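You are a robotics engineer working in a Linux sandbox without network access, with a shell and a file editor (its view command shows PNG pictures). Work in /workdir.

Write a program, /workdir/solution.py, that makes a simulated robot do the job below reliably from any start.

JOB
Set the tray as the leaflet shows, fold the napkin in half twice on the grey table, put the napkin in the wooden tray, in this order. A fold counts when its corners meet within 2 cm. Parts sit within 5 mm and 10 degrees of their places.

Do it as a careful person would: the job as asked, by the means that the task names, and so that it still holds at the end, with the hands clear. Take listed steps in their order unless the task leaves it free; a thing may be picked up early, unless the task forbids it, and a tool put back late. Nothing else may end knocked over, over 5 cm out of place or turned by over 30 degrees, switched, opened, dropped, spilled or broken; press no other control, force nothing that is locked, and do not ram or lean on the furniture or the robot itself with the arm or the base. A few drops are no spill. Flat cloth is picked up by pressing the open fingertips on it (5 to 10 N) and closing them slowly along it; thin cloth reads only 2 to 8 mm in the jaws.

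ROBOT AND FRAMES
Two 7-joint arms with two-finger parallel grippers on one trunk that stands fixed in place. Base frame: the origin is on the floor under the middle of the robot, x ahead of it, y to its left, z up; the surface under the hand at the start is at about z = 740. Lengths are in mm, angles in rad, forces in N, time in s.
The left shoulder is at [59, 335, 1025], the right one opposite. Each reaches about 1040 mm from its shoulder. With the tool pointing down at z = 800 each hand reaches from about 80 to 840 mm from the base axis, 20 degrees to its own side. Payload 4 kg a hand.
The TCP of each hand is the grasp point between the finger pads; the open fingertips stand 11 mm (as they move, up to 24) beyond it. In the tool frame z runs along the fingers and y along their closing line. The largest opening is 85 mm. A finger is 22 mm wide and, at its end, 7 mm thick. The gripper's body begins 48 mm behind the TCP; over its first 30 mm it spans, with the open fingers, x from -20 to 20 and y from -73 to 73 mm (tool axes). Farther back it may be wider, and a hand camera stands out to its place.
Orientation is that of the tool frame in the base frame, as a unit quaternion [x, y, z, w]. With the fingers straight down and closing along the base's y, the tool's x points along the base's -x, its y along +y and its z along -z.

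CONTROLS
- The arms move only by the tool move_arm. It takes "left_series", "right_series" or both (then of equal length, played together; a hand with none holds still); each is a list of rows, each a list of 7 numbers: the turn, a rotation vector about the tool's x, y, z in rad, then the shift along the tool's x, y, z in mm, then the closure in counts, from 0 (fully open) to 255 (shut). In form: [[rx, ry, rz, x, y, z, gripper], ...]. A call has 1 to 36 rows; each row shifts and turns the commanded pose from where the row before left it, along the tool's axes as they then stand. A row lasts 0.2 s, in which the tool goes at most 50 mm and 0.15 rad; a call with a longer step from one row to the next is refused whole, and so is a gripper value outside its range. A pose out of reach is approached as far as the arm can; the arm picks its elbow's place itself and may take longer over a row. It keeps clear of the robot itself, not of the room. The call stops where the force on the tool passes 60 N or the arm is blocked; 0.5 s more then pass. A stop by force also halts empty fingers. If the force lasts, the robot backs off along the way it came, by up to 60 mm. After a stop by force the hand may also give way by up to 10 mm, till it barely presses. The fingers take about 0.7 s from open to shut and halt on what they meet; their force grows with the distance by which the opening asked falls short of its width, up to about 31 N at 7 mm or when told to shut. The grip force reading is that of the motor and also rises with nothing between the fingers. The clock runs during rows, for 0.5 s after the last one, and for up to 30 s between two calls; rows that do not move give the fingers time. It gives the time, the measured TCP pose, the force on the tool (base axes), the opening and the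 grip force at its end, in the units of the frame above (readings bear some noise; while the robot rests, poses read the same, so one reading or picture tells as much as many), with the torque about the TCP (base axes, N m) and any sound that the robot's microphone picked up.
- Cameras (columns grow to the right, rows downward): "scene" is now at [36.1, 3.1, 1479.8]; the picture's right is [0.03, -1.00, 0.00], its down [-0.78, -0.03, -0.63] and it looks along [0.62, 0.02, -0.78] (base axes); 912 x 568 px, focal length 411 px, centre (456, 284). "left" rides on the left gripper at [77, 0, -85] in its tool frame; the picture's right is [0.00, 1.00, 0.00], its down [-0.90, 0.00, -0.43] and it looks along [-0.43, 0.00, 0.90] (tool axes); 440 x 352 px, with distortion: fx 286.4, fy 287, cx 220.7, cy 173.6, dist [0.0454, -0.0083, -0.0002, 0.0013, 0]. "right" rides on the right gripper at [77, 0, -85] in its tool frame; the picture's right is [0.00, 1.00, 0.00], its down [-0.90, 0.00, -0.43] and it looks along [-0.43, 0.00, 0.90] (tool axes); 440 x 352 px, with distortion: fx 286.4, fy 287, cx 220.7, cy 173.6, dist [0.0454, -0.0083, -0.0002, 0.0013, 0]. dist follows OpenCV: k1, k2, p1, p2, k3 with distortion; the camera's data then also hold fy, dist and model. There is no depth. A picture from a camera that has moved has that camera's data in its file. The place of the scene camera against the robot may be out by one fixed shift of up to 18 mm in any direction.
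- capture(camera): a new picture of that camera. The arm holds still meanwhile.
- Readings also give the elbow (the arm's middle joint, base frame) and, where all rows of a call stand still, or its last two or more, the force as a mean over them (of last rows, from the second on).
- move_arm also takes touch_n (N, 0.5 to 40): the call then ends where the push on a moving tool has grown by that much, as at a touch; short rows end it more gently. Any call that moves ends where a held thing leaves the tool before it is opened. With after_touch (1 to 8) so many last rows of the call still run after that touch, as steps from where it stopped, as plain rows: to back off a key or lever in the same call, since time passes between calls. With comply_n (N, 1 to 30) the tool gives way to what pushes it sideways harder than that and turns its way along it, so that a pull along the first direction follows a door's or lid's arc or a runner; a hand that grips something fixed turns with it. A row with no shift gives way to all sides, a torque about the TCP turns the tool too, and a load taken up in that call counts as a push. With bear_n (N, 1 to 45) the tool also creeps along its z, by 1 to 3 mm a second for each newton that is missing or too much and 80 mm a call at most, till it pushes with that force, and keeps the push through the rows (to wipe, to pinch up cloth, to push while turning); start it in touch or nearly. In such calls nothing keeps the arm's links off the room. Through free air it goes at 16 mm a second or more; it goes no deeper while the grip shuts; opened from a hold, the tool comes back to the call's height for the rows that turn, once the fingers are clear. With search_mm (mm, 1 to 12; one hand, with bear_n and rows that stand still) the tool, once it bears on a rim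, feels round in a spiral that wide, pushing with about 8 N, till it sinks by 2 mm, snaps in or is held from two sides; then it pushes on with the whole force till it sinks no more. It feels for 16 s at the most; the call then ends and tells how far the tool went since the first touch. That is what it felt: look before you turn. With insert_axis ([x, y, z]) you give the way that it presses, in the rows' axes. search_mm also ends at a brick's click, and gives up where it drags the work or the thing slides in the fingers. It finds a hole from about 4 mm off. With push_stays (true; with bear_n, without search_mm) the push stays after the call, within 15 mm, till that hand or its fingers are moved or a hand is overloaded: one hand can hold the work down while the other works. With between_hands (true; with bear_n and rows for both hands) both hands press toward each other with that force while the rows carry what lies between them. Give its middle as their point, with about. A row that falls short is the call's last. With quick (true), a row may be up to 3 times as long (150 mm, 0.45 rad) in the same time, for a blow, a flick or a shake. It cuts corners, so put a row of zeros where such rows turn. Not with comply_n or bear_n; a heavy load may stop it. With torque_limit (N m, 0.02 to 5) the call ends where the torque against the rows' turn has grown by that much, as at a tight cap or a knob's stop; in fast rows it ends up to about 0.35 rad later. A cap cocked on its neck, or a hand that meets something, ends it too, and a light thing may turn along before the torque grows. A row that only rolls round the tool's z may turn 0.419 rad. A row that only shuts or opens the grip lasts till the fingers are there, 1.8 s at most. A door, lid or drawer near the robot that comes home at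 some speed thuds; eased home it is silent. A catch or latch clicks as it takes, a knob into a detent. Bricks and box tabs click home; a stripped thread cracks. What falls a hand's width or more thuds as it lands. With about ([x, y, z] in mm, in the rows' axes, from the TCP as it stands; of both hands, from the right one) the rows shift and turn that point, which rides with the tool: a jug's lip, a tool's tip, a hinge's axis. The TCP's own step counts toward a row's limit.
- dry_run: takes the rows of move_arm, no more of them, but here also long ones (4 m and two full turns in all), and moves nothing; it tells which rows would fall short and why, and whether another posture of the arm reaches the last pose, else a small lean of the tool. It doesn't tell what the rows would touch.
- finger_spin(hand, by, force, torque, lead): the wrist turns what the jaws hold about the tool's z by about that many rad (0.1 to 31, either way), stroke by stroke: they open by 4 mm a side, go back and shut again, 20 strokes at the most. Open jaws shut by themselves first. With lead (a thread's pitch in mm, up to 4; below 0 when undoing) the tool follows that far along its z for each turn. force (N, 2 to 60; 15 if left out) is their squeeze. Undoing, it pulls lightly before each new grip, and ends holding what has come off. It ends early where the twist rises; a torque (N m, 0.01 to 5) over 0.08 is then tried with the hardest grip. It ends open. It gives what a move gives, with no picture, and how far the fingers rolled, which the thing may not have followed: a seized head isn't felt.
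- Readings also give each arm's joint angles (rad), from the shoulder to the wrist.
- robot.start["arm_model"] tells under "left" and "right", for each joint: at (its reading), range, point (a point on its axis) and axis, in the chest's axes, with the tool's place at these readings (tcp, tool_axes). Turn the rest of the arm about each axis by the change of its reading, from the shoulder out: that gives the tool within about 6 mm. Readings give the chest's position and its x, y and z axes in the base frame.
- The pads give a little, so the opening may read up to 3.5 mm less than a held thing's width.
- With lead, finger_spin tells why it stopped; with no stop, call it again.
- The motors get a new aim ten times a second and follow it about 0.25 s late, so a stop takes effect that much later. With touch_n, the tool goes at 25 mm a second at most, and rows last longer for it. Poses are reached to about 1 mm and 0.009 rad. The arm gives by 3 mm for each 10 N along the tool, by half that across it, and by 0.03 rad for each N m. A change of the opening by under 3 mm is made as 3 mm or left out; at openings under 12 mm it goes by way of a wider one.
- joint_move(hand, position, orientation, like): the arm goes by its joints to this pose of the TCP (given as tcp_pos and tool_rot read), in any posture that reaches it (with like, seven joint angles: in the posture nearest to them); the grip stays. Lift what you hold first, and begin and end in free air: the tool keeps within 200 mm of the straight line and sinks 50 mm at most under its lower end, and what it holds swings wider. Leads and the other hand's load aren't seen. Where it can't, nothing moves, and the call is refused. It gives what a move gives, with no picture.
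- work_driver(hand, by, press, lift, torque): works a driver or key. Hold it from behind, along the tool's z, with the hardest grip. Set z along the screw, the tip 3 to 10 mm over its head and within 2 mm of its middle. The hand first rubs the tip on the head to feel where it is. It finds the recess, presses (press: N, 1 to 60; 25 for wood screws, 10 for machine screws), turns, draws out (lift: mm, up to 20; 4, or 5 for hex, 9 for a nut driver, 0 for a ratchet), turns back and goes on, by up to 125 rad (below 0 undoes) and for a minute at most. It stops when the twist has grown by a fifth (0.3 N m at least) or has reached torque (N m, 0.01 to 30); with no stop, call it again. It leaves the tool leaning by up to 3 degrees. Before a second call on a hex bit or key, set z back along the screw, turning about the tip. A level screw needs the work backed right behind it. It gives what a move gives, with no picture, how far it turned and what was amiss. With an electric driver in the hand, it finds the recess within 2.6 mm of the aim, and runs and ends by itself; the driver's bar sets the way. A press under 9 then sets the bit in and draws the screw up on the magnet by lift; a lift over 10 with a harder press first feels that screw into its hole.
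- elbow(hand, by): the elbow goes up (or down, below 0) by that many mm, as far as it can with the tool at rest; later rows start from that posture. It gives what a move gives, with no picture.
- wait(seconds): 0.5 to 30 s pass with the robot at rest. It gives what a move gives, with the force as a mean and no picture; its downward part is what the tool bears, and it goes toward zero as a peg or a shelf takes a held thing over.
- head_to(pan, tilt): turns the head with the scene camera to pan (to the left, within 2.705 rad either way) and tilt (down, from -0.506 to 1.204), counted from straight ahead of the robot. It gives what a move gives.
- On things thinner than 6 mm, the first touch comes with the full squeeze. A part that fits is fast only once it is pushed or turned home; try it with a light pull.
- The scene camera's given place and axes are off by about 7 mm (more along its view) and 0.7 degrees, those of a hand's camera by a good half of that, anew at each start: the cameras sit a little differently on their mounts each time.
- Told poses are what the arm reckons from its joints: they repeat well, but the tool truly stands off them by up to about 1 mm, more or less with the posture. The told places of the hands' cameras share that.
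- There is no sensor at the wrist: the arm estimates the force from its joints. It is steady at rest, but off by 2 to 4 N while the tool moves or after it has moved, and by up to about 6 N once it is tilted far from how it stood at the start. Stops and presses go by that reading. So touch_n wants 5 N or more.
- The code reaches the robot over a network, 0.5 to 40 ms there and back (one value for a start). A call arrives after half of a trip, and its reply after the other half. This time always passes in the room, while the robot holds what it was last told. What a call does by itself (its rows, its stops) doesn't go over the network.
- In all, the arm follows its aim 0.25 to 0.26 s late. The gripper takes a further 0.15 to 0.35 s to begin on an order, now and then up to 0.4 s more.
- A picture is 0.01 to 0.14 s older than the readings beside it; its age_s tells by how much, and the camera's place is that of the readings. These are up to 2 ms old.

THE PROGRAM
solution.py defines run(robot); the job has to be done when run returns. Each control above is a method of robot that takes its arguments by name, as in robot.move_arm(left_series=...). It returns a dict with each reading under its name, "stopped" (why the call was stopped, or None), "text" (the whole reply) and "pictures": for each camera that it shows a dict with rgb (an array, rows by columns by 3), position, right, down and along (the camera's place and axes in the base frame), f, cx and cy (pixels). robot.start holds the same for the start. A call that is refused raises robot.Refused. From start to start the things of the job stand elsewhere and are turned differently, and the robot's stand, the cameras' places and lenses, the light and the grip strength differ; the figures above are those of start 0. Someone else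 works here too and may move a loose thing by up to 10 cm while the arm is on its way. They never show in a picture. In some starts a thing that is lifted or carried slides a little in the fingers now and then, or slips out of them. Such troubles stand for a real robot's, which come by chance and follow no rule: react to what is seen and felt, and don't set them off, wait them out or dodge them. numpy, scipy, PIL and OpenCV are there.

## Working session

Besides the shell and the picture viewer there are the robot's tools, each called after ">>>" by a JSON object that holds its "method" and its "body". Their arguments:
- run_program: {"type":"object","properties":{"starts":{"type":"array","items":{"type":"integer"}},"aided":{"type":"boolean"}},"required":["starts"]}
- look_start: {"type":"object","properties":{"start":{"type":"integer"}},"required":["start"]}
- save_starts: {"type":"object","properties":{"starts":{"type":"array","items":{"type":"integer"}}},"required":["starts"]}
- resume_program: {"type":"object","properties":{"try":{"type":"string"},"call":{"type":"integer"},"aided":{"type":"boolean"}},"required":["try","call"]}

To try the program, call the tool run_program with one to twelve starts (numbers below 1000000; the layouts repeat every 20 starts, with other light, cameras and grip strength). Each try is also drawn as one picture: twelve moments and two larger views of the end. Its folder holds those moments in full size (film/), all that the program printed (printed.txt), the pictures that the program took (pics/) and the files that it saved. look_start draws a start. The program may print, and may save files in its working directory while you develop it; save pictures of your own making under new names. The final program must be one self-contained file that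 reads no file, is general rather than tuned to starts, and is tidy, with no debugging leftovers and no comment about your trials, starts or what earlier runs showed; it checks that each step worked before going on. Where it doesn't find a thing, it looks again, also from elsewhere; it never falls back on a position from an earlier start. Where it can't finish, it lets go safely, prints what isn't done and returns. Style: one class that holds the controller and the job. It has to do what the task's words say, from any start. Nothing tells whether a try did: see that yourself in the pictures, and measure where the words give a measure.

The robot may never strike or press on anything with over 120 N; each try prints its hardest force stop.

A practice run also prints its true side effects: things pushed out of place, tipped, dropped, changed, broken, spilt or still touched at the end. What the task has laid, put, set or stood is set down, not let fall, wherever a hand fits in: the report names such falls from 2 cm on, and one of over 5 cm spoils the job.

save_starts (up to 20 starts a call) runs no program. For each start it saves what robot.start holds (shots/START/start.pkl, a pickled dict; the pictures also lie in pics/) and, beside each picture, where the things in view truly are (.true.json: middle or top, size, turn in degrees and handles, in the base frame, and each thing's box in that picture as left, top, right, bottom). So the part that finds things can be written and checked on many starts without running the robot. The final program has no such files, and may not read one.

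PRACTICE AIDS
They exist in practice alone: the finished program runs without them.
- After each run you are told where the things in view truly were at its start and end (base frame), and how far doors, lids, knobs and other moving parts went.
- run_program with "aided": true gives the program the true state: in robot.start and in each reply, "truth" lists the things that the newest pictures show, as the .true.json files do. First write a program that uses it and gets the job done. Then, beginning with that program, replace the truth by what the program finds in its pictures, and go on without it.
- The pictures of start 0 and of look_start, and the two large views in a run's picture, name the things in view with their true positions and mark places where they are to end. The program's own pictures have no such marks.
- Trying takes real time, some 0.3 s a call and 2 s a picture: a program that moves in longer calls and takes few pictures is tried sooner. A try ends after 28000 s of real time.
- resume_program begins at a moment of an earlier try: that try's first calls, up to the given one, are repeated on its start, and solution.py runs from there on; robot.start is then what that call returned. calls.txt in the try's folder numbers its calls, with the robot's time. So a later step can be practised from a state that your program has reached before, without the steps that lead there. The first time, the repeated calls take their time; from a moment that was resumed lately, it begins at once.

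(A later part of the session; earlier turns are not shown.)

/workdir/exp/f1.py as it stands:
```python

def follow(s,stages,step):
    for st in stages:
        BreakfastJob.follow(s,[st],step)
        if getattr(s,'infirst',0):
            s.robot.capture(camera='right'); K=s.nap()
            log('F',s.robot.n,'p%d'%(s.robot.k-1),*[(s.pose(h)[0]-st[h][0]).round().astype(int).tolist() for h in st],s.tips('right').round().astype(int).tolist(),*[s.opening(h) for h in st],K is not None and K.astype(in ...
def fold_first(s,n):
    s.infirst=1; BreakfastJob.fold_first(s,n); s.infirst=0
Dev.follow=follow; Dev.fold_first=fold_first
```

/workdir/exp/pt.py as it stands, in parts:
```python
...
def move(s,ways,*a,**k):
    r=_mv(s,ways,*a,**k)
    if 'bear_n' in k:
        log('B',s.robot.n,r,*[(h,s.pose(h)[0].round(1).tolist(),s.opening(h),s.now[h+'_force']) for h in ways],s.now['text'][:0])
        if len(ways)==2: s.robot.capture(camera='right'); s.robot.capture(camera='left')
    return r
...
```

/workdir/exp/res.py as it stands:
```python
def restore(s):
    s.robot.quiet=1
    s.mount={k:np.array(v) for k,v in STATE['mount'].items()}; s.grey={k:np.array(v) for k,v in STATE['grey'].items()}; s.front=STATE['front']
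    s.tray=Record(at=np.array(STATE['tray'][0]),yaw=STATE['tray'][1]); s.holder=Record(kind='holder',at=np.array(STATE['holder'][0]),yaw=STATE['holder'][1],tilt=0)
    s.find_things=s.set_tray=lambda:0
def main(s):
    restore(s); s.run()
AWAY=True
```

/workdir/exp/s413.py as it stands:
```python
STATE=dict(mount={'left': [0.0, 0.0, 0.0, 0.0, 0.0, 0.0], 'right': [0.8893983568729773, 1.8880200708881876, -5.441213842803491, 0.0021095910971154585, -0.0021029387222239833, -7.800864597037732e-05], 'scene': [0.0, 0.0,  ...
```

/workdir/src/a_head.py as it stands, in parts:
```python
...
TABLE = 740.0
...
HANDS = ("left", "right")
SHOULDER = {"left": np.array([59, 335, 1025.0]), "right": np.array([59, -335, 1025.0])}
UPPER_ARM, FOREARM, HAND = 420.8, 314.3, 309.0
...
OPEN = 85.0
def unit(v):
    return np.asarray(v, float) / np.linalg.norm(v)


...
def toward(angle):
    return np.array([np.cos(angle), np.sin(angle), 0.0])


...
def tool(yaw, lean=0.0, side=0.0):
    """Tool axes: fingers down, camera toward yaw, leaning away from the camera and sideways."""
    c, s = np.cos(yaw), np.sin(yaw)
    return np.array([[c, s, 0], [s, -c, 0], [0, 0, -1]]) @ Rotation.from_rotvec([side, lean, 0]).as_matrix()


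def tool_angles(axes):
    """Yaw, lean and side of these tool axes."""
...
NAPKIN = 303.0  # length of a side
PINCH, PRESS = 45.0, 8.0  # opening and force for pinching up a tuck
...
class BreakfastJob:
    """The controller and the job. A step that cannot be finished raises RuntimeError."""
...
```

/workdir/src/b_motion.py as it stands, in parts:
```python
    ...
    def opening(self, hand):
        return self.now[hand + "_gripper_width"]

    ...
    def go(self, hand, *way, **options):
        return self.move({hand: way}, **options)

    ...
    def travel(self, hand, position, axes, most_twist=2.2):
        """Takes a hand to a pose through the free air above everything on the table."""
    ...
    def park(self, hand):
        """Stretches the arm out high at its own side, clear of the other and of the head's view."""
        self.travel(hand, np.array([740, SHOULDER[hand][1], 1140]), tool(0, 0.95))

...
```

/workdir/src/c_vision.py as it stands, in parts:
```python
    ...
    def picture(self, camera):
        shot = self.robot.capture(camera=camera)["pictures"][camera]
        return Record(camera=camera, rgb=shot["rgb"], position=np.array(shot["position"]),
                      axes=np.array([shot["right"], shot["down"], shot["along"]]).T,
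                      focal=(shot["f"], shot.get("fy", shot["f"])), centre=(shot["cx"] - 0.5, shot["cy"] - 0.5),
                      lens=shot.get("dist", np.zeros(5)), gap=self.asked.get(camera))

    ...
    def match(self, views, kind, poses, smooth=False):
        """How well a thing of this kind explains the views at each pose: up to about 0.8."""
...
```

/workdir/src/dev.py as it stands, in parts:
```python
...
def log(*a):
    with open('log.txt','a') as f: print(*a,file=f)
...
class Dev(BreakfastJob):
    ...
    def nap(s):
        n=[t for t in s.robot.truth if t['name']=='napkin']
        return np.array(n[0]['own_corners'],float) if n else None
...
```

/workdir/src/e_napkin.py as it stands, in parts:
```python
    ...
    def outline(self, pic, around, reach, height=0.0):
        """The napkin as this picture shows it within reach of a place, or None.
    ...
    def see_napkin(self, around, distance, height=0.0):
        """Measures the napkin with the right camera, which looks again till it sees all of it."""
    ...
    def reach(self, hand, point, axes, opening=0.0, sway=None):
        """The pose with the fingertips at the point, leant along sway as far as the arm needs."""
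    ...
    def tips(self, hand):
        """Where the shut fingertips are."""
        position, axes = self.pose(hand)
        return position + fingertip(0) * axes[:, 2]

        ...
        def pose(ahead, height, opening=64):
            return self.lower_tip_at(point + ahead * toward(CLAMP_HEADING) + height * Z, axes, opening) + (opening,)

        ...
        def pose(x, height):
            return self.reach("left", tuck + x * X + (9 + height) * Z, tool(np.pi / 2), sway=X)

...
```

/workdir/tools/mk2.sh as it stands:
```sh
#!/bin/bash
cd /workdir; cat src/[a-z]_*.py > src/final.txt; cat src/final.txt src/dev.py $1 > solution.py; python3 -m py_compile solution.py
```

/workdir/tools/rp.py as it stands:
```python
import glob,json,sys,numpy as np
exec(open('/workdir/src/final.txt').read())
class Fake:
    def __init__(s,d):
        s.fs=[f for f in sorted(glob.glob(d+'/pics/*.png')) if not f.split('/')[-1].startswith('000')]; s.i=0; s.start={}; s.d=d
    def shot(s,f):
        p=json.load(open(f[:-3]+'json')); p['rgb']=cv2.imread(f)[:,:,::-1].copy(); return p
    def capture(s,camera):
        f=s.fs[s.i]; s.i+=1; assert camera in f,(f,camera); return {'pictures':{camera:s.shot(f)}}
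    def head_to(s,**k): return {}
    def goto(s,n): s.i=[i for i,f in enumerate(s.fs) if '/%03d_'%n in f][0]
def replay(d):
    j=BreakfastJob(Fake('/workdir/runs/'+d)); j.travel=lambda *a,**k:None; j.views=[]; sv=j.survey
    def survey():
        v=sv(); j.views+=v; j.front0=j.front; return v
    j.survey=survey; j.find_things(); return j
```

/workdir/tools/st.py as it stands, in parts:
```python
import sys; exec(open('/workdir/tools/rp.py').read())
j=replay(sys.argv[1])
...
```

```bash
cd /workdir && grep -H "other arm" runs/0[4-6]*/log.txt | cut -c1-170 | tail -20; cat > tools/cl.py <<'EOF'
import glob,re,sys,numpy as np
exec(open('/workdir/src/final.txt').read())
j=BreakfastJob.__new__(BreakfastJob)
def chain(h,p,R):
    w=p-HAND*R[:,2]; s=SHOULDER[h]; d=np.linalg.norm(w-s); u=(w-s)/d; a=(UPPER_ARM**2+d*d-FOREARM**2)/(2*d); n=unit(Z-u*u[2]); e=s+a*u+np.sqrt(UPPER_ARM**2-a*a)*n
    return np.vstack([np.linspace(s,e,40),np.linspace(e,w,40),np.linspace(w,p,40)]),e,w
def clear(mid,yaw,half=136.5,up=0):
    P={h:j.reach(h,mid+s*half*toward(yaw)+10*Z,tool(yaw),PINCH,toward(yaw)) for h,s in zip(HANDS,(1,-1))}
    A,e,w=chain('left',P['left'][0]+up*Z,P['left'][1]); B,e2,w2=chain('right',P['right'][0]+up*Z,P['right'][1])
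    return np.linalg.norm(A[:,None]-B,axis=2).min(),e,w2,[tool_angles(P[h][1])[1] for h in HANDS]
if __name__=='__main__':
  R=[]
  for d in sorted(glob.glob('/workdir/runs/0[56]*_*')):
    try: L=open(d+'/log.txt').read().split('\n')
    except: continue
    I=[i for i,l in enumerate(L) if re.match(r'N pinch \w+ [\d.]+ [\d.]+',l)]
    if not I: continue
    front=float([l for l in L if 'napkin front' in l][0].split()[-1]); i=I[0]
    A=[l for l in L[:i] if re.match(r'N p\d',l)][-1]; B=[l for l in L[i:] if re.match(r'N p\d',l)]
    a=[float(x) for x in re.findall(r'-?[\d.]+',A.split(' ',3)[3])]; mid=np.array([a[0]+front,a[1],TABLE]); yaw=a[2]; half=(a[3]+a[4])/4-15
    c=[clear(mid,yaw,half,u) for u in (0,40,160)]
    R.append((c[1][0],'%s mid %d %d yaw %.2f front %d clear %d %d %d lean %.2f %.2f %s %s'%(d[14:],*mid[:2],yaw,front,*[x[0] for x in c],*c[0][3],L[i][8:],re.findall(r' m\d+,\d+',B[0]) if B else '')))
  R.sort(); print(len(R))
  for r in R[:28]: print(r[1])
  print(np.percentile([r[0] for r in R],[25,50,75,100]))
EOF
python3 tools/cl.py
```

```text
runs/042_start0/log.txt:  [55] SHORT ['right(row 1: the arm would meet the other arm; short by 17.0 mm and 0.0 rad)']
runs/042_start0/log.txt:  [97] SHORT ['right(row 1: the arm would meet the other arm; short by 6.0 mm and 0.0 rad)']
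runs/042_start0/log.txt:  [111] SHORT ['left (row 2: the arm would meet the other arm; short by 11.0 mm and 0.0 rad)']
runs/042_start14/log.txt:  [56] SHORT ['right(row 1: the arm would meet the other arm; short by 5.0 mm and 0.0 rad)']
runs/042_start14/log.txt:  [70] SHORT ['right(row 1: the arm would meet the other arm; short by 11.0 mm and 0.0 rad)']
runs/042_start14/log.txt:  [84] SHORT ['right(row 1: the arm would meet the other arm; short by 13.0 mm and 0.0 rad)']
runs/042_start17/log.txt:  [38] SHORT ['right(row 3: the arm would meet the other arm; short by 12.0 mm and 0.105 rad)']
runs/042_start19/log.txt:  [112] SHORT ['right(row 1: the arm would meet the other arm; short by 6.0 mm and 0.0 rad)']
runs/042_start19/log.txt:  [126] SHORT ['right(row 2: the arm would meet the other arm; short by 19.0 mm and 0.0 rad)']
runs/042_start19/log.txt:  [140] SHORT ['right(row 1: the arm would meet the other arm; short by 17.0 mm and 0.0 rad)']
runs/042_start7/log.txt:  [42] SHORT ['right(row 2: the arm would meet the other arm; short by 16.0 mm and 0.0 rad)']
runs/046_start188/log.txt:  [229] SHORT ['left (row 3: the arm would meet the other arm; short by 17.0 mm and 0.0 rad)']
runs/046_start188/log.txt:  [230] SHORT ['left (row 1: the arm would meet the other arm; short by 25.0 mm and 0.0 rad)']
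runs/058_start256/log.txt:  [281] SHORT ['right(row 3: the arm would meet the other arm; short by 7.0 mm and 0.035 rad)']
runs/065_start413/log.txt:  [9] SHORT ['right(row 5: the arm would meet the other arm; short by 21.0 mm and 0.0 rad)']
runs/065_start413/log.txt:  [36] SHORT ['right(row 5: the arm would meet the other arm; short by 21.0 mm and 0.0 rad)']
runs/065_start413/log.txt:  [63] SHORT ['right(row 5: the arm would meet the other arm; short by 21.0 mm and 0.0 rad)']/workdir/tools/cl.py:5: RuntimeWarning: invalid value encountered in sqrt
  w=p-HAND*R[:,2]; s=SHOULDER[h]; d=np.linalg.norm(w-s); u=(w-s)/d; a=(UPPER_ARM**2+d*d-FOREARM**2)/(2*d); n=unit(Z-u*u[2]); e=s+a*u+np.sqrt(UPPER_ARM**2-a*a)*n
Traceback (most recent call last):
  File "/workdir/tools/cl.py", line 22, in <module>
    R.append((c[1][0],'%s mid %d %d yaw %.2f front %d clear %d %d %d lean %.2f %.2f %s %s'%(d[14:],*mid[:2],yaw,front,*[x[0] for x in c],*c[0][3],L[i][8:],re.findall(r' m\d+,\d+',B[0]) if B else '')))
                      ~~~~~~~~~~~~~~~~~~~~~~~~~~~~~~~~~~~~~~~~~~~~~~~~~~~~~~~~~~~~~~~~~~~~^~~~~~~~~~~~~~~~~~~~~~~~~~~~~~~~~~~~~~~~~~~~~~~~~~~~~~~~~~~~~~~~~~~~~~~~~~~~~~~~~~~~~~~~~~~~~~~~~~~~~~~~~~~~
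ValueError: cannot convert float NaN to integer
```

```bash
cd /workdir && sed -i 's/np.sqrt(UPPER_ARM\*\*2-a\*a)/np.sqrt(max(UPPER_ARM**2-a*a,0))/' tools/cl.py && python3 tools/cl.py
```

```text
130
054_start222 mid 663 202 yaw 0.09 front 402 clear 78 68 60 lean 0.14 -0.00 True 2.1 2.8 [' m5,9']
055_start222 mid 663 201 yaw 0.09 front 402 clear 78 68 60 lean 0.14 -0.00 True 2.1 2.3 [' m7,8']
058_start262 mid 663 196 yaw 0.09 front 402 clear 78 69 62 lean 0.14 -0.00 True 2.0 2.5 [' m6,8']
050_start222 mid 660 199 yaw 0.10 front 403 clear 79 70 64 lean 0.12 -0.00 True 2.1 2.3 [' m6,8']
056_start222 mid 663 198 yaw 0.10 front 402 clear 80 70 63 lean 0.14 -0.00 True 2.1 2.1 [' m5,8']
058_start254 mid 624 230 yaw 0.09 front 401 clear 85 71 60 lean -0.00 -0.00 True 4.4 2.3 [' m6,7']
060_start262 mid 662 198 yaw 0.10 front 402 clear 81 71 63 lean 0.14 -0.00 True 2.0 2.0 [' m6,9']
052_start222 mid 661 199 yaw 0.11 front 402 clear 80 71 66 lean 0.12 -0.00 True 2.1 2.3 [' m6,7']
053_start222 mid 661 199 yaw 0.10 front 402 clear 81 72 63 lean 0.14 -0.00 True 2.1 2.1 [' m6,8']
050_start229 mid 632 221 yaw 0.10 front 402 clear 84 72 64 lean 0.02 -0.00 True 2.0 2.0 [' m7,8']
057_start222 mid 662 199 yaw 0.11 front 402 clear 82 73 65 lean 0.14 -0.00 True 2.1 2.1 [' m7,8']
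056_start220 mid 646 211 yaw 0.10 front 402 clear 84 73 63 lean 0.08 -0.00 True 2.4 1.9 [' m6,9']
054_start220 mid 645 214 yaw 0.10 front 402 clear 84 73 62 lean 0.08 -0.00 True 2.4 3.5 [' m6,7']
057_start220 mid 644 212 yaw 0.11 front 402 clear 84 73 66 lean 0.06 -0.00 True 1.9 2.7 [' m6,8']
053_start229 mid 635 221 yaw 0.10 front 402 clear 86 73 63 lean 0.04 -0.00 True 2.8 2.0 [' m7,7']
052_start220 mid 645 209 yaw 0.10 front 402 clear 85 74 64 lean 0.08 -0.00 True 1.9 2.4 [' m4,6']
060_start260 mid 645 209 yaw 0.10 front 402 clear 85 74 64 lean 0.08 -0.00 True 2.7 2.1 [' m6,7']
054_start229 mid 634 221 yaw 0.10 front 402 clear 86 74 63 lean 0.04 -0.00 True 3.6 2.0 [' m6,7']
058_start260 mid 642 213 yaw 0.11 front 401 clear 85 74 66 lean 0.06 -0.00 True 2.4 2.1 [' m5,8']
055_start229 mid 634 220 yaw 0.10 front 402 clear 87 74 63 lean 0.04 -0.00 True 2.8 2.4 [' m6,8']
059_start254 mid 622 230 yaw 0.10 front 402 clear 88 75 62 lean -0.00 -0.00 True 2.3 2.1 [' m5,8']
056_start229 mid 633 221 yaw 0.10 front 402 clear 87 75 63 lean 0.04 -0.00 True 4.1 2.0 [' m6,7']
055_start220 mid 644 212 yaw 0.12 front 402 clear 86 75 68 lean 0.06 -0.00 True 2.4 2.7 [' m6,8']
057_start229 mid 635 220 yaw 0.11 front 402 clear 87 75 65 lean 0.04 -0.00 True 2.0 2.4 [' m6,9']
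050_start220 mid 644 213 yaw 0.11 front 400 clear 87 75 65 lean 0.08 -0.00 True 4.1 1.9 [' m7,7']
060_start254 mid 621 230 yaw 0.10 front 402 clear 89 76 62 lean -0.00 -0.00 True 2.3 3.6 [' m6,7']
065_start413 mid 601 249 yaw -0.07 front 351 clear 98 78 20 lean -0.00 0.06 False 84.8 85.2 []
054_start227 mid 613 236 yaw 0.08 front 402 clear 94 79 56 lean -0.00 -0.00 True 1.9 1.9 [' m7,8']
[ 80.60966668  97.4682612  127.36770536 143.68795657]
```

```bash
cd /workdir && cat > tools/cl2.py <<'EOF'
__name__='x'; exec(open('/workdir/tools/cl.py').read())
R=[]
for d in sorted(glob.glob('/workdir/runs/0[56]*_*')):
    try: L=open(d+'/log.txt').read().split('\n')
    except: continue
    I=[i for i,l in enumerate(L) if re.match(r'N pinch \w+ [\d.]+ [\d.]+',l)]
    if not I: continue
    front=float([l for l in L if 'napkin front' in l][0].split()[-1]); i=I[0]
    A=[l for l in L[:i] if re.match(r'N p\d',l)][-1]; nd=len([l for l in L[:i] if re.match(r'N p\d',l)])-1
    a=[float(x) for x in re.findall(r'-?[\d.]+',A.split(' ',3)[3])]; mid=np.array([a[0]+front,a[1],TABLE]); yaw=a[2]; half=(a[3]+a[4])/4-15
    P={h:j.reach(h,mid+s*half*toward(yaw)+10*Z,tool(yaw),PINCH,toward(yaw)) for h,s in zip(HANDS,(1,-1))}
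    A,e,w=chain('left',P['left'][0]+40*Z,P['left'][1]); B,e2,w2=chain('right',P['right'][0]+40*Z,P['right'][1]); v=A[np.linalg.norm(A-w2,axis=1).argmin()]-w2
    R.append((int(d.split('start')[1])%20,d[14:],*mid[:2].round(),yaw,front,nd,v.round(),round(np.linalg.norm(v))))
R.sort(key=lambda r:r[:2]); last={}
for r in R: last.setdefault(r[0],[]).append(r)
for k in last:
    for r in last[k][-3:]: print(*r)
EOF
python3 tools/cl2.py
```

```text
0 057_start220 644.0 212.0 0.11 402.0 1 [14. 65. 31.] 74
0 058_start260 642.0 213.0 0.11 401.5 1 [16. 65. 33.] 74
0 060_start260 645.0 209.0 0.1 402.0 1 [19. 62. 36.] 74
1 056_start221 590.0 260.0 0.04 302.0 0 [29. 36. 81.] 94
1 057_start221 589.0 260.0 0.05 302.0 0 [30. 39. 82.] 96
1 058_start261 590.0 261.0 0.05 301.5 0 [29. 38. 82.] 95
2 057_start222 662.0 199.0 0.11 402.0 1 [15. 63. 33.] 73
2 058_start262 663.0 196.0 0.09 402.0 1 [15. 60. 31.] 69
2 060_start262 662.0 198.0 0.1 402.0 1 [15. 62. 33.] 72
3 056_start223 596.0 246.0 0.1 302.0 1 [27. 55. 75.] 97
3 057_start223 597.0 244.0 0.11 302.0 1 [26. 58. 75.] 98
3 058_start263 598.0 246.0 0.1 300.5 1 [26. 55. 74.] 96
4 055_start224 564.0 259.0 0.03 252.0 0 [ 45.  34. 100.] 115
4 056_start224 564.0 259.0 0.03 252.0 0 [ 46.  34. 100.] 115
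4 057_start224 564.0 259.0 0.03 252.0 0 [ 45.  34. 100.] 115
5 061_start265 523.0 299.0 0.1 352.0 1 [-72.  40. 103.] 132
5 062_start265 524.0 300.0 0.1 352.0 1 [-73.  40. 102.] 132
5 062_start285 525.0 299.0 0.1 352.0 1 [-74.  40. 102.] 132
6 061_start266 501.0 333.0 0.04 252.0 1 [-63.  10.  76.] 99
6 062_start266 500.0 325.0 0.06 252.0 1 [-74.  19.  81.] 111
6 062_start286 500.0 326.0 0.05 252.0 1 [-74.  16.  81.] 111
7 055_start227 610.0 235.0 0.09 402.0 1 [23. 56. 58.] 84
7 056_start227 613.0 235.0 0.08 402.0 1 [22. 54. 54.] 79
7 057_start227 613.0 236.0 0.08 402.0 1 [22. 54. 54.] 79
8 055_start228 521.0 297.0 0.12 302.0 1 [-81.  45.  98.] 135
8 056_start228 522.0 296.0 0.13 302.0 1 [-73.  48. 104.] 136
8 057_start228 521.0 297.0 0.13 302.0 1 [-81.  47.  98.] 135
9 055_start229 634.0 220.0 0.1 402.0 1 [15. 62. 39.] 75
9 056_start229 633.0 221.0 0.1 402.0 1 [15. 62. 41.] 75
9 057_start229 635.0 220.0 0.11 402.0 1 [14. 64. 38.] 76
10 056_start230 530.0 241.0 0.1 252.0 1 [-68.  72. 103.] 143
10 057_start230 529.0 242.0 0.1 252.0 1 [-68.  72. 103.] 143
10 059_start230 530.0 242.0 0.1 252.0 1 [-69.  72. 103.] 143
11 057_start231 573.0 246.0 0.01 302.0 0 [43. 34. 91.] 106
11 059_start231 571.0 246.0 0.0 302.0 0 [42. 32. 93.] 107
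11 060_start231 572.0 246.0 0.0 302.0 0 [42. 32. 93.] 106
12 058_start252 590.0 225.0 0.11 301.5 1 [36. 64. 77.] 106
12 059_start252 588.0 228.0 0.11 302.0 1 [37. 62. 79.] 107
12 060_start252 588.0 225.0 0.11 302.0 1 [36. 63. 79.] 107
13 059_start253 600.0 249.0 -0.07 352.0 0 [23. 18. 75.] 80
13 060_start253 600.0 248.0 -0.06 352.0 0 [23. 20. 75.] 81
13 065_start413 602.0 249.0 -0.07 351.5 0 [23. 17. 73.] 78
14 058_start254 624.0 230.0 0.09 401.0 1 [12. 59. 38.] 71
14 059_start254 622.0 230.0 0.1 402.0 1 [12. 61. 42.] 75
14 060_start254 621.0 230.0 0.1 402.0 1 [13. 61. 43.] 76
15 058_start255 547.0 306.0 0.13 302.0 0 [-65.  43.  96.] 124
15 059_start255 548.0 305.0 0.13 302.0 0 [-66.  44.  95.] 124
15 060_start255 548.0 305.0 0.13 302.0 0 [-66.  44.  95.] 124
16 062_start276 576.0 316.0 0.09 402.0 1 [-46.  34.  70.] 90
16 062_start296 576.0 320.0 0.11 402.0 1 [-46.  37.  70.] 92
16 062_start316 573.0 319.0 0.1 402.0 1 [-42.  35.  77.] 94
17 058_start257 582.0 258.0 0.08 401.0 1 [39. 45. 86.] 105
17 059_start257 583.0 261.0 0.11 402.0 1 [38. 51. 86.] 107
17 060_start257 580.0 259.0 0.11 402.0 1 [39. 52. 89.] 110
18 058_start258 535.0 289.0 0.11 351.0 1 [-71.  47. 102.] 133
18 059_start258 536.0 284.0 0.08 352.0 1 [-71.  44. 101.] 131
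18 060_start258 538.0 284.0 0.08 352.0 1 [-72.  44. 100.] 131
19 058_start259 608.0 242.0 0.09 401.5 1 [24. 54. 61.] 85
19 059_start259 606.0 242.0 0.1 402.0 1 [24. 56. 64.] 88
19 060_start259 609.0 241.0 0.1 402.0 1 [23. 57. 60.] 86
```

```bash
cd /workdir && cat > exp/g1.py <<'EOF'
def trial(s,mid,yaw,variant):
    middle=np.r_[mid,TABLE]; half=136.5; hang=(NAPKIN-PINCH)/2
    def stage(middle, yaw, height):
        return {hand: s.reach(hand, middle + side * (half + 2) * toward(yaw) + height * Z, tool(yaw, tool_angles(poses[hand][1])[1])) for hand, side in zip(HANDS, (1, -1))}
    poses = {hand: s.reach(hand, middle + side * half * toward(yaw) + 14 * Z, tool(yaw), PINCH, toward(yaw)) for hand, side in zip(HANDS, (1, -1))}
    o=[]
    def note(t,P): o.append('%s e%d E%s%s'%(t,max(np.linalg.norm(s.pose(h)[0]-P[h][0]) for h in P),np.round(s.now['left_elbow']).astype(int).tolist(),' OA' if 'other arm' in s.now['text'] else ''))
    s.travel("left", poses["left"][0] + 150 * Z, poses["left"][1])
    s.travel("right", poses["right"][0] + 140 * Z - 110 * Y, poses["right"][1])
    o.append(str(np.round(s.now['left_elbow']).astype(int).tolist()))
    if variant=='old': s.move({hand: [(position + 40 * Z, axes, PINCH), (position,), ()] for hand, (position, axes) in poses.items()}, step=35)
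    if variant=='slow': s.move({hand: [(position + 40 * Z, axes, PINCH), (position,), ()] for hand, (position, axes) in poses.items()}, step=15)
    if variant=='seq':
        for hand in ('right','left'): position,axes=poses[hand]; s.go(hand,(position + 40 * Z, axes, PINCH), (position,), (), step=35)
    note('down',poses)
    if 'other arm' in s.now['text']: log(s.now['text'][:500].replace('\n',' / '))
    s.move({hand:[(position,axes,PINCH),()] for hand, (position, axes) in poses.items()},step=15); note('again',poses)
    edge = np.array([max(s.front + 5, 290) + NAPKIN / 2, 100, TABLE])
    for t,st in (('up',stage(middle,yaw,hang+30)),('over',stage(edge,0,hang+25))):
        s.move({h:[p] for h,p in st.items()},step=15); note(t,st)
    log(variant,mid,yaw,*o); s.go("right", (s.pose("right")[0] + 30 * Z - 150 * Y, None, OPEN), step=35); s.park('right'); s.park('left')
def main(s):
    restore(s); s.robot.ns=10; s.robot.watch=lambda r:0; s.park('right'); s.park('left')
    for v in ('old','slow','seq'): trial(s,(601,249),-0.07,v)
    for m,y in (((662,198),0.1),((622,230),0.1),((600,245),0.1),((575,249),-0.07),((560,249),-0.07),((640,240),-0.08),((500,333),0.04)): trial(s,m,y,'old')
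AWAY=False
EOF
tools/mk2.sh "exp/s413.py exp/res.py exp/g1.py"
```

```text
(no output)
```

>>> {"method": "resume_program", "body": {"try": "064_start413", "call": 232, "aided": true}}

```text
start 413: the program ran to its end; ended at 714 s after 93 calls; force stops 0; side effects: none; picture: runs/066_start413/film.png
truly, at the start (base frame, mm): breakfast tray middle [659.0, -137.0, 751.0], turned -92.0 degrees; egg cup middle [403.0, -153.0, 758.0], turned 93.0 degrees; boiled egg middle [409.0, 40.0, 772.0], turned 85.0 degrees; egg cup middle [490.0, -140.0, 758.0], turned 89.0 degrees; boiled egg middle [403.0, -33.0, 772.0], turned 85.0 degrees; egg spoon middle [460.0, -214.0, 748.0], turned -100.0 degrees; egg spoon middle [458.0, -293.0, 748.0], turned -97.0 degrees; salt pot middle [453.0, -369.0, 768.0], turned -73.0 degrees; pepper pot middle [386.0, -405.0, 768.0], turned -19.0 degrees; mustard pot middle [603.0, -385.0, 757.0], turned -42.0 degrees; mustard lid middle [401.0, 203.0, 754.0], turned -108.0 degrees; napkin middle [605.0, 246.0, 740.0], its own corners [[455.0, 410.0, 741.0], [442.0, 108.0, 741.0], [745.0, 89.0, 741.0], [758.0, 391.0, 741.0]], 100% lying open; grey table top [697.0, 34.0, 740.0], turned 90.0 degrees; wooden tray top [661.0, -57.0, 748.0], turned -92.0 degrees; pulp holder middle [406.0, 3.0, 749.0], turned 85.0 degrees
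truly, at the end (base frame, mm): breakfast tray middle [659.0, -137.0, 751.0], turned -92.0 degrees; egg cup middle [659.0, -199.0, 770.0], turned 50.0 degrees; boiled egg middle [660.0, -198.0, 796.0], turned 51.0 degrees; egg cup middle [585.0, -197.0, 770.0], turned 80.0 degrees; boiled egg middle [585.0, -197.0, 796.0], turned 60.0 degrees; egg spoon middle [620.0, -254.0, 760.0], turned -91.0 degrees; egg spoon middle [622.0, -294.0, 760.0], turned -92.0 degrees; salt pot middle [737.0, -189.0, 780.0], turned -14.0 degrees; pepper pot middle [734.0, -240.0, 780.0], turned 48.0 degrees; mustard pot middle [733.0, -289.0, 769.0], turned -35.0 degrees; mustard lid middle [733.0, -288.0, 793.0], turned -167.0 degrees; napkin middle [605.0, 246.0, 740.0], its own corners [[455.0, 410.0, 741.0], [442.0, 108.0, 741.0], [745.0, 89.0, 741.0], [758.0, 391.0, 741.0]], 100% lying open; grey table top [697.0, 34.0, 740.0], turned 90.0 degrees; wooden tray top [661.0, -57.0, 748.0], turned -92.0 degrees; breakfast leaflet middle [920.0, -189.0, 873.0], turned -92.0 degrees
```

```bash
cd /workdir && grep -v '^EY' runs/066_start413/log.txt | cut -c1-520
```

```text
clock: 447.3 / left_tcp_pos: [737.1, 239.7, 815.8] / left_tool_rot: [0.999, -0.035, 0.0, -0.001] / left_force: [-0.7, 0.1, -0.8] / left_wrist_torque: [0.03, -0.24, -0.03] / left_gripper_width: 45.2 / left_gripper_force: 0.2 / left_joint angles: [-0.009, 1.171, -0.501, 0.695, 0.473, 1.351, -0.243] / left_elbow: [445.9, 338.9, 1190.9] / right_tcp_pos: [463.0, 243.1, 830.5] / right_tool_rot: [0.999, -0.036, 0.029, -0.001] / right_force: [0.6, 1.6, 0.0] / right_wrist_torque: [-0.23, 0.04, 0.15] / right_gripper_width: 4
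old (601, 249) -0.07 [426, 286, 1227] down e56 E[446, 339, 1191] OA again e0 E[453, 340, 1175] up e1 E[440, 350, 1205] over e1 E[413, 309, 1253]
slow (601, 249) -0.07 [426, 288, 1228] down e0 E[451, 330, 1181] again e0 E[451, 327, 1180] up e0 E[441, 351, 1203] over e0 E[414, 313, 1252]
  [24] stopped: row 4 (left hand): the arm was blocked (arm near the other  [464. 170. 896.] w 69.2 F [1.3, 0.4, 0.0]
clock: 505.2 / left_tcp_pos: [737.4, 239.8, 853.4] / left_tool_rot: [0.999, -0.032, -0.002, 0.001] / left_force: [-2.0, 0.4, -3.6] / left_wrist_torque: [-0.13, -0.52, 0.07] / left_gripper_width: 45.2 / left_gripper_force: 0.0 / left_joint angles: [0.129, 1.098, -0.002, 0.644, 0.0, 1.403, -0.066] / left_elbow: [432.2, 287.1, 1215.9] / right_tcp_pos: [464.0, 170.5, 895.9] / right_tool_rot: [0.999, -0.034, 0.031, 0.0] / right_force: [1.3, 0.4, 0.0] / right_wrist_torque: [0.07, 0.16, 0.28] / right_gripper_width: 69.2 /
seq (601, 249) -0.07 [427, 288, 1227] down e148 E[432, 287, 1216] OA again e0 E[449, 315, 1185] up e1 E[438, 350, 1208] over e1 E[411, 308, 1256]
old (662, 198) 0.1 [447, 267, 1178] down e1 E[464, 320, 1141] again e0 E[465, 319, 1139] up e0 E[435, 324, 1216] over e0 E[375, 308, 1303]
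old (622, 230) 0.1 [458, 287, 1156] down e0 E[463, 335, 1147] again e0 E[463, 332, 1146] up e1 E[431, 333, 1224] over e0 E[393, 283, 1278]
old (600, 245) 0.1 [423, 295, 1234] down e0 E[445, 308, 1193] again e0 E[445, 308, 1193] up e1 E[426, 343, 1233] over e0 E[392, 275, 1278]
old (575, 249) -0.07 [402, 291, 1266] down e1 E[431, 286, 1219] again e1 E[430, 287, 1221] up e0 E[422, 358, 1238] over e0 E[403, 291, 1265]
old (560, 249) -0.07 [390, 290, 1283] down e0 E[422, 284, 1234] again e0 E[423, 285, 1233] up e0 E[407, 356, 1262] over e1 E[395, 281, 1274]
old (640, 240) -0.08 [456, 279, 1158] down e0 E[470, 355, 1117] again e0 E[470, 357, 1116] up e1 E[443, 356, 1197] over e1 E[415, 333, 1251]
old (500, 333) 0.04 [339, 339, 1339] down e1 E[392, 345, 1283] again e0 E[392, 347, 1283] up e0 E[342, 381, 1333] over e1 E[375, 246, 1290]
real 288 clock 714.1 calls 93
```

```bash
cd /workdir && cat > exp/g2.py <<'EOF'
def main(s):
    s.robot.capture(camera='right'); s.now=s.robot.wait(seconds=0.5)
    log(*[(h,s.tips(h).round(1).tolist(),s.opening(h)) for h in HANDS],s.nap())
AWAY=False
EOF
tools/mk2.sh "exp/g2.py"; cat > /tmp/o.py <<'EOF'
exec(open('/workdir/tools/rp.py').read())
j=replay('064_start413'); j.asked['right']=OPEN
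for n in (272,295):
    j.robot.goto(n); o=j.outline(j.picture('right'),np.array([600,245,740.]),320); half=o.lengths.mean()/2-15
    print(n,o.middle.round(1),round(o.yaw,3),'aims',(o.middle+half*toward(o.yaw)).round(1),(o.middle-half*toward(o.yaw)).round(1))
j.robot.goto(322); o=j.outline(j.picture('right'),np.array([500,200,740.]),320); print(o.lengths,o.widths)
EOF
python3 /tmp/o.py
```

```text
272 [601.6 249.4 740. ] -0.066 aims [738.  240.4 740. ] [465.1 258.3 740. ]
295 [610.6 251.8 740. ] -0.072 aims [746.6 242.1 740. ] [474.7 261.6 740. ]
[315.30742804 306.9031745 ] [155.91306891 150.18028729]
```

>>> {"method": "resume_program", "body": {"try": "064_start413", "call": 263, "aided": true}}

```text
start 413: the program ran to its end; ended at 505 s after 2 calls; force stops 0; side effects: bt napkin is still touched; picture: runs/067_start413/film.png
truly, at the start (base frame, mm): breakfast tray middle [659.0, -137.0, 751.0], turned -92.0 degrees; egg cup middle [403.0, -153.0, 758.0], turned 93.0 degrees; boiled egg middle [409.0, 40.0, 772.0], turned 85.0 degrees; egg cup middle [490.0, -140.0, 758.0], turned 89.0 degrees; boiled egg middle [403.0, -33.0, 772.0], turned 85.0 degrees; egg spoon middle [460.0, -214.0, 748.0], turned -100.0 degrees; egg spoon middle [458.0, -293.0, 748.0], turned -97.0 degrees; salt pot middle [453.0, -369.0, 768.0], turned -73.0 degrees; pepper pot middle [386.0, -405.0, 768.0], turned -19.0 degrees; mustard pot middle [603.0, -385.0, 757.0], turned -42.0 degrees; mustard lid middle [401.0, 203.0, 754.0], turned -108.0 degrees; napkin middle [605.0, 246.0, 740.0], its own corners [[455.0, 410.0, 741.0], [442.0, 108.0, 741.0], [745.0, 89.0, 741.0], [758.0, 391.0, 741.0]], 100% lying open; grey table top [697.0, 34.0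, 740.0], turned 90.0 degrees; wooden tray top [661.0, -57.0, 748.0], turned -92.0 degrees; pulp holder middle [406.0, 3.0, 749.0], turned 85.0 degrees
truly, at the end (base frame, mm): breakfast tray middle [659.0, -137.0, 751.0], turned -92.0 degrees; egg cup middle [659.0, -199.0, 770.0], turned 50.0 degrees; boiled egg middle [660.0, -198.0, 796.0], turned 51.0 degrees; boiled egg middle [585.0, -197.0, 796.0], turned 60.0 degrees; egg spoon middle [620.0, -254.0, 760.0], turned -91.0 degrees; egg spoon middle [622.0, -294.0, 760.0], turned -92.0 degrees; salt pot middle [737.0, -189.0, 780.0], turned -14.0 degrees; pepper pot middle [734.0, -240.0, 780.0], turned 48.0 degrees; mustard pot middle [733.0, -289.0, 769.0], turned -35.0 degrees; mustard lid middle [733.0, -288.0, 793.0], turned -167.0 degrees; napkin middle [614.0, 248.0, 740.0], its own corners [[466.0, 413.0, 741.0], [450.0, 113.0, 741.0], [753.0, 91.0, 741.0], [768.0, 390.0, 741.0]], 100% lying open; pulp holder middle [406.0, 3.0, 749.0], turned 85.0 degrees
```

```bash
cd /workdir && cat runs/067_start413/log.txt
```

```text
('left', [747.8, 241.9, 738.5], 45.6) ('right', [477.6, 263.5, 739.8], 45.2) [[466. 413. 741.]
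 [450. 113. 741.]
 [753.  91. 741.]
 [768. 390. 741.]]
real 5 clock 505.2 calls 2
```

```bash
cd /workdir && cat > exp/g3.py <<'EOF'
def main(s):
    restore(s); s.lane=119; s.asked=dict.fromkeys(HANDS,PINCH)
    n=Record(middle=np.array([610.6,251.8,740]),yaw=-0.072,lengths=np.array([302.6,302.6]))
    s.travel=lambda *a,**k:0; s.lies_as_seen=lambda n:True; s.press=lambda *a:0
    s.fold_first(n); del s.travel; s.park('left'); s.see_napkin(np.array([505,195,740.]),310)
AWAY=False
EOF
tools/mk2.sh "exp/s413.py exp/res.py exp/f1.py exp/g3.py"
```

```text
(no output)
```

>>> {"method": "resume_program", "body": {"try": "064_start413", "call": 263, "aided": true}}

```text
start 413: the program ran to its end; ended at 544 s after 30 calls; force stops 0; side effects: none; picture: runs/068_start413/film.png
truly, at the start (base frame, mm): breakfast tray middle [659.0, -137.0, 751.0], turned -92.0 degrees; egg cup middle [403.0, -153.0, 758.0], turned 93.0 degrees; boiled egg middle [409.0, 40.0, 772.0], turned 85.0 degrees; egg cup middle [490.0, -140.0, 758.0], turned 89.0 degrees; boiled egg middle [403.0, -33.0, 772.0], turned 85.0 degrees; egg spoon middle [460.0, -214.0, 748.0], turned -100.0 degrees; egg spoon middle [458.0, -293.0, 748.0], turned -97.0 degrees; salt pot middle [453.0, -369.0, 768.0], turned -73.0 degrees; pepper pot middle [386.0, -405.0, 768.0], turned -19.0 degrees; mustard pot middle [603.0, -385.0, 757.0], turned -42.0 degrees; mustard lid middle [401.0, 203.0, 754.0], turned -108.0 degrees; napkin middle [605.0, 246.0, 740.0], its own corners [[455.0, 410.0, 741.0], [442.0, 108.0, 741.0], [745.0, 89.0, 741.0], [758.0, 391.0, 741.0]], 100% lying open; grey table top [697.0, 34.0, 740.0], turned 90.0 degrees; wooden tray top [661.0, -57.0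, 748.0], turned -92.0 degrees; pulp holder middle [406.0, 3.0, 749.0], turned 85.0 degrees
truly, at the end (base frame, mm): breakfast tray middle [659.0, -137.0, 751.0], turned -92.0 degrees; egg cup middle [659.0, -199.0, 770.0], turned 50.0 degrees; boiled egg middle [660.0, -198.0, 796.0], turned 51.0 degrees; egg cup middle [585.0, -197.0, 770.0], turned 80.0 degrees; boiled egg middle [585.0, -197.0, 796.0], turned 60.0 degrees; egg spoon middle [620.0, -254.0, 760.0], turned -91.0 degrees; egg spoon middle [622.0, -294.0, 760.0], turned -92.0 degrees; salt pot middle [737.0, -189.0, 780.0], turned -14.0 degrees; pepper pot middle [734.0, -240.0, 780.0], turned 48.0 degrees; mustard pot middle [733.0, -289.0, 769.0], turned -35.0 degrees; mustard lid middle [733.0, -288.0, 793.0], turned -167.0 degrees; napkin middle [508.0, 193.0, 742.0], its own corners [[349.0, 124.0, 741.0], [355.0, 120.0, 742.0], [659.0, 119.0, 742.0], [653.0, 124.0, 741.0]], 53% lying open; grey table top [697.0, 34.0, 740.0], turned 90.0 degrees; wooden tray top [661.0, -57.0, 748.0], turned -92.0 degrees; pulp holder middle [406.0, 3.0, 749.0], turned 85.0 degrees
```

```bash
cd /workdir && cat runs/068_start413/log.txt
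```

```text
N pinch True 2.0 2.0
F 3 p0 [-3, 0, -8] [-1, -2, -9] [471, 259, 761] 2.0 2.0 [[461, 393, 741], [448, 132, 741], [751, 111, 741], [764, 369, 741]]
F 5 p1 [0, 0, 0] [0, 0, 1] [473, 262, 900] 2.0 2.0 [[455, 280, 764], [462, 268, 766], [757, 236, 763], [756, 249, 765]]
EY 6 elbow [435, 355, 1214] [747, 242, 924] [469, 261, 924] [-0.0, 1.1, -0.8, 0.6, 0.7, 1.6, -0.3]
F 8 p2 [1, 0, 1] [1, 0, 0] [371, 95, 894] 2.0 2.0 [[352, 103, 756], [361, 85, 759], [652, 90, 758], [656, 91, 760]]
F 10 p3 [0, 0, -1] [0, 0, -1] [370, 110, 868] 2.0 2.0 [[350, 108, 741], [362, 102, 741], [652, 101, 741], [653, 105, 741]]
F 12 p4 [0, 0, 0] [0, 1, -1] [370, 160, 833] 2.0 2.0 [[350, 108, 741], [358, 103, 742], [656, 95, 742], [654, 106, 741]]
EY 13 move_ [418, 408, 1232] [646, 231, 795] [367, 230, 795] [-0.2, 1.1, -0.8, 1.2, 0.8, 1.1, -0.6]
F 14 p5 [0, 0, 0] [0, -1, 1] [370, 230, 771] 2.0 2.0 [[349, 116, 741], [355, 110, 742], [656, 102, 741], [653, 114, 741]]
EY 15 elbow [396, 313, 1278] [646, 231, 796] [367, 230, 795] [0.1, 0.9, -0.2, 1.2, 0.2, 1.0, -0.3]
F 17 p6 [0, 0, 0] [0, 0, 1] [370, 244, 753] 2.0 2.0 [[348, 124, 741], [354, 117, 742], [657, 109, 741], [652, 119, 741]]
F 19 p7 [0, 0, 0] [0, 0, -1] [370, 254, 747] 2.0 2.0 [[350, 123, 741], [356, 120, 742], [660, 119, 742], [654, 124, 741]]
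F 22 p8 [0, 1, -1] [0, 0, 1] [370, 274, 791] 29.9 29.9 [[349, 124, 741], [355, 120, 742], [659, 119, 742], [653, 124, 741]]
F 24 p9 [1, 0, 0] [-1, 0, -1] [369, 274, 829] 29.9 29.9 [[349, 124, 741], [355, 120, 742], [659, 119, 742], [653, 124, 741]]
N p10 f1 [157 194] 0.00 [311 307 147 149]  m7,7
real 126 clock 544.0 calls 30
```

```bash
cd /workdir && cat > exp/g2.py <<'EOF'
def main(s):
    n=s.now; s.robot.capture(camera='right')
    log(*[(h,s.tips(h).round(1).tolist(),s.opening(h)) for h in HANDS],n['left_elbow'],n['left_force'],n['right_force'],n['stopped'],[l for l in n['text'].split('\n') if 'short' in l],s.nap().tolist())
AWAY=False
EOF
tools/mk2.sh "exp/g2.py"
```

```text
(no output)
```

>>> {"method": "resume_program", "body": {"try": "064_start413", "call": 268, "aided": true}}

```text
start 413: the program ran to its end; ended at 516 s after 1 calls; force stops 0; side effects: bt napkin is still touched; picture: runs/069_start413/film.png
truly, at the start (base frame, mm): breakfast tray middle [659.0, -137.0, 751.0], turned -92.0 degrees; egg cup middle [403.0, -153.0, 758.0], turned 93.0 degrees; boiled egg middle [409.0, 40.0, 772.0], turned 85.0 degrees; egg cup middle [490.0, -140.0, 758.0], turned 89.0 degrees; boiled egg middle [403.0, -33.0, 772.0], turned 85.0 degrees; egg spoon middle [460.0, -214.0, 748.0], turned -100.0 degrees; egg spoon middle [458.0, -293.0, 748.0], turned -97.0 degrees; salt pot middle [453.0, -369.0, 768.0], turned -73.0 degrees; pepper pot middle [386.0, -405.0, 768.0], turned -19.0 degrees; mustard pot middle [603.0, -385.0, 757.0], turned -42.0 degrees; mustard lid middle [401.0, 203.0, 754.0], turned -108.0 degrees; napkin middle [605.0, 246.0, 740.0], its own corners [[455.0, 410.0, 741.0], [442.0, 108.0, 741.0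], [745.0, 89.0, 741.0], [758.0, 391.0, 741.0]], 100% lying open; grey table top [697.0, 34.0, 740.0], turned 90.0 degrees; wooden tray top [661.0, -57.0, 748.0], turned -92.0 degrees; pulp holder middle [406.0, 3.0, 749.0], turned 85.0 degrees
truly, at the end (base frame, mm): breakfast tray middle [659.0, -137.0, 751.0], turned -92.0 degrees; egg cup middle [659.0, -199.0, 770.0], turned 50.0 degrees; boiled egg middle [660.0, -198.0, 796.0], turned 51.0 degrees; egg cup middle [585.0, -197.0, 770.0], turned 80.0 degrees; boiled egg middle [585.0, -197.0, 796.0], turned 60.0 degrees; egg spoon middle [620.0, -254.0, 760.0], turned -91.0 degrees; egg spoon middle [622.0, -294.0, 760.0], turned -92.0 degrees; salt pot middle [737.0, -189.0, 780.0], turned -14.0 degrees; pepper pot middle [734.0, -240.0, 780.0], turned 48.0 degrees; mustard pot middle [733.0, -289.0, 769.0], turned -35.0 degrees; mustard lid middle [733.0, -288.0, 793.0], turned -167.0 degrees; napkin middle [509.0, 91.0, 831.0], its own corners [[351.0, 106.0, 757.0], [359.0, 87.0, 760.0], [653.0, 88.0, 757.0], [654.0, 91.0, 758.0]], 11% lying open; grey table top [697.0, 34.0, 740.0], turned 90.0 degrees; wooden tray top [661.0, -57.0, 748.0], turned -92.0 degrees; pulp holder middle [406.0, 3.0, 749.0], turned 85.0 degrees; breakfast leaflet middle [920.0, -189.0, 873.0], turned -92.0 degrees
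```

>>> {"method": "resume_program", "body": {"try": "064_start413", "call": 272, "aided": true}}

```text
start 413: the program ran to its end; ended at 523 s after 1 calls; force stops 0; side effects: bt napkin is still touched; picture: runs/070_start413/film.png
truly, at the start (base frame, mm): breakfast tray middle [659.0, -137.0, 751.0], turned -92.0 degrees; egg cup middle [403.0, -153.0, 758.0], turned 93.0 degrees; boiled egg middle [409.0, 40.0, 772.0], turned 85.0 degrees; egg cup middle [490.0, -140.0, 758.0], turned 89.0 degrees; boiled egg middle [403.0, -33.0, 772.0], turned 85.0 degrees; egg spoon middle [460.0, -214.0, 748.0], turned -100.0 degrees; egg spoon middle [458.0, -293.0, 748.0], turned -97.0 degrees; salt pot middle [453.0, -369.0, 768.0], turned -73.0 degrees; pepper pot middle [386.0, -405.0, 768.0], turned -19.0 degrees; mustard pot middle [603.0, -385.0, 757.0], turned -42.0 degrees; mustard lid middle [401.0, 203.0, 754.0], turned -108.0 degrees; napkin middle [605.0, 246.0, 740.0], its own corners [[455.0, 410.0, 741.0], [442.0, 108.0, 741.0], [745.0, 89.0, 741.0], [758.0, 391.0, 741.0]], 100% lying open; grey table top [697.0, 34.0, 740.0], turned 90.0 degrees; wooden tray top [661.0, -57.0, 748.0], turned -92.0 degrees; pulp holder middle [406.0, 3.0, 749.0], turned 85.0 degrees
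truly, at the end (base frame, mm): breakfast tray middle [659.0, -137.0, 751.0], turned -92.0 degrees; napkin middle [509.0, 180.0, 748.0], its own corners [[350.0, 117.0, 741.0], [354.0, 108.0, 742.0], [658.0, 102.0, 741.0], [653.0, 117.0, 741.0]], 48% lying open; grey table top [697.0, 34.0, 740.0], turned 90.0 degrees; pulp holder middle [406.0, 3.0, 749.0], turned 85.0 degrees
```

```bash
cd /workdir && cat runs/069_start413/log.txt runs/070_start413/log.txt
```

```text
('left', [646.0, 95.5, 893.6], 2.0) ('right', [370.2, 94.6, 894.4], 2.0) [410.1, 301.0, 1257.1] [-1.7, 1.3, -0.8] [1.3, 0.1, -0.3] None [] [[351.0, 106.0, 757.0], [359.0, 86.0, 760.0], [653.0, 88.0, 756.0], [654.0, 90.0, 758.0]]
real 1 clock 516.2 calls 1
('left', [646.4, 231.8, 769.7], 2.0) ('right', [370.3, 231.4, 770.1], 2.0) [391.1, 281.0, 1280.1] [-3.4, -0.9, -0.7] [0.9, -0.3, -0.3] None [] [[350.0, 117.0, 741.0], [354.0, 108.0, 742.0], [658.0, 102.0, 741.0], [653.0, 117.0, 741.0]]
real 1 clock 523.3 calls 1
```

>>> {"method": "resume_program", "body": {"try": "064_start413", "call": 274, "aided": true}}

```text
start 413: the program ran to its end; ended at 525 s after 1 calls; force stops 0; side effects: bt napkin is still touched; picture: runs/071_start413/film.png
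truly, at the start (base frame, mm): breakfast tray middle [659.0, -137.0, 751.0], turned -92.0 degrees; egg cup middle [403.0, -153.0, 758.0], turned 93.0 degrees; boiled egg middle [409.0, 40.0, 772.0], turned 85.0 degrees; egg cup middle [490.0, -140.0, 758.0], turned 89.0 degrees; boiled egg middle [403.0, -33.0, 772.0], turned 85.0 degrees; egg spoon middle [460.0, -214.0, 748.0], turned -100.0 degrees; egg spoon middle [458.0, -293.0, 748.0], turned -97.0 degrees; salt pot middle [453.0, -369.0, 768.0], turned -73.0 degrees; pepper pot middle [386.0, -405.0, 768.0], turned -19.0 degrees; mustard pot middle [603.0, -385.0, 757.0], turned -42.0 degrees; mustard lid middle [401.0, 203.0, 754.0], turned -108.0 degrees; napkin middle [605.0, 246.0, 740.0], its own corners [[455.0, 410.0, 741.0], [442.0, 108.0, 741.0], [745.0, 89.0, 741.0], [758.0, 391.0, 741.0]], 100% lying open; grey table top [697.0, 34.0, 740.0], turned 90.0 degrees; wooden tray top [661.0, -57.0, 748.0], turned -92.0 degrees; pulp holder middle [406.0, 3.0, 749.0], turned 85.0 degrees
truly, at the end (base frame, mm): breakfast tray middle [659.0, -137.0, 751.0], turned -92.0 degrees; boiled egg middle [660.0, -198.0, 796.0], turned 51.0 degrees; egg spoon middle [620.0, -254.0, 760.0], turned -91.0 degrees; egg spoon middle [622.0, -294.0, 760.0], turned -92.0 degrees; salt pot middle [737.0, -189.0, 780.0], turned -14.0 degrees; pepper pot middle [734.0, -240.0, 780.0], turned 48.0 degrees; mustard pot middle [733.0, -289.0, 769.0], turned -35.0 degrees; mustard lid middle [733.0, -288.0, 793.0], turned -167.0 degrees; napkin middle [507.0, 196.0, 743.0], its own corners [[343.0, 144.0, 741.0], [353.0, 124.0, 741.0], [656.0, 118.0, 741.0], [646.0, 122.0, 741.0]], 51% lying open; grey table top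 [697.0, 34.0, 740.0], turned 90.0 degrees; pulp holder middle [406.0, 3.0, 749.0], turned 85.0 degrees
```

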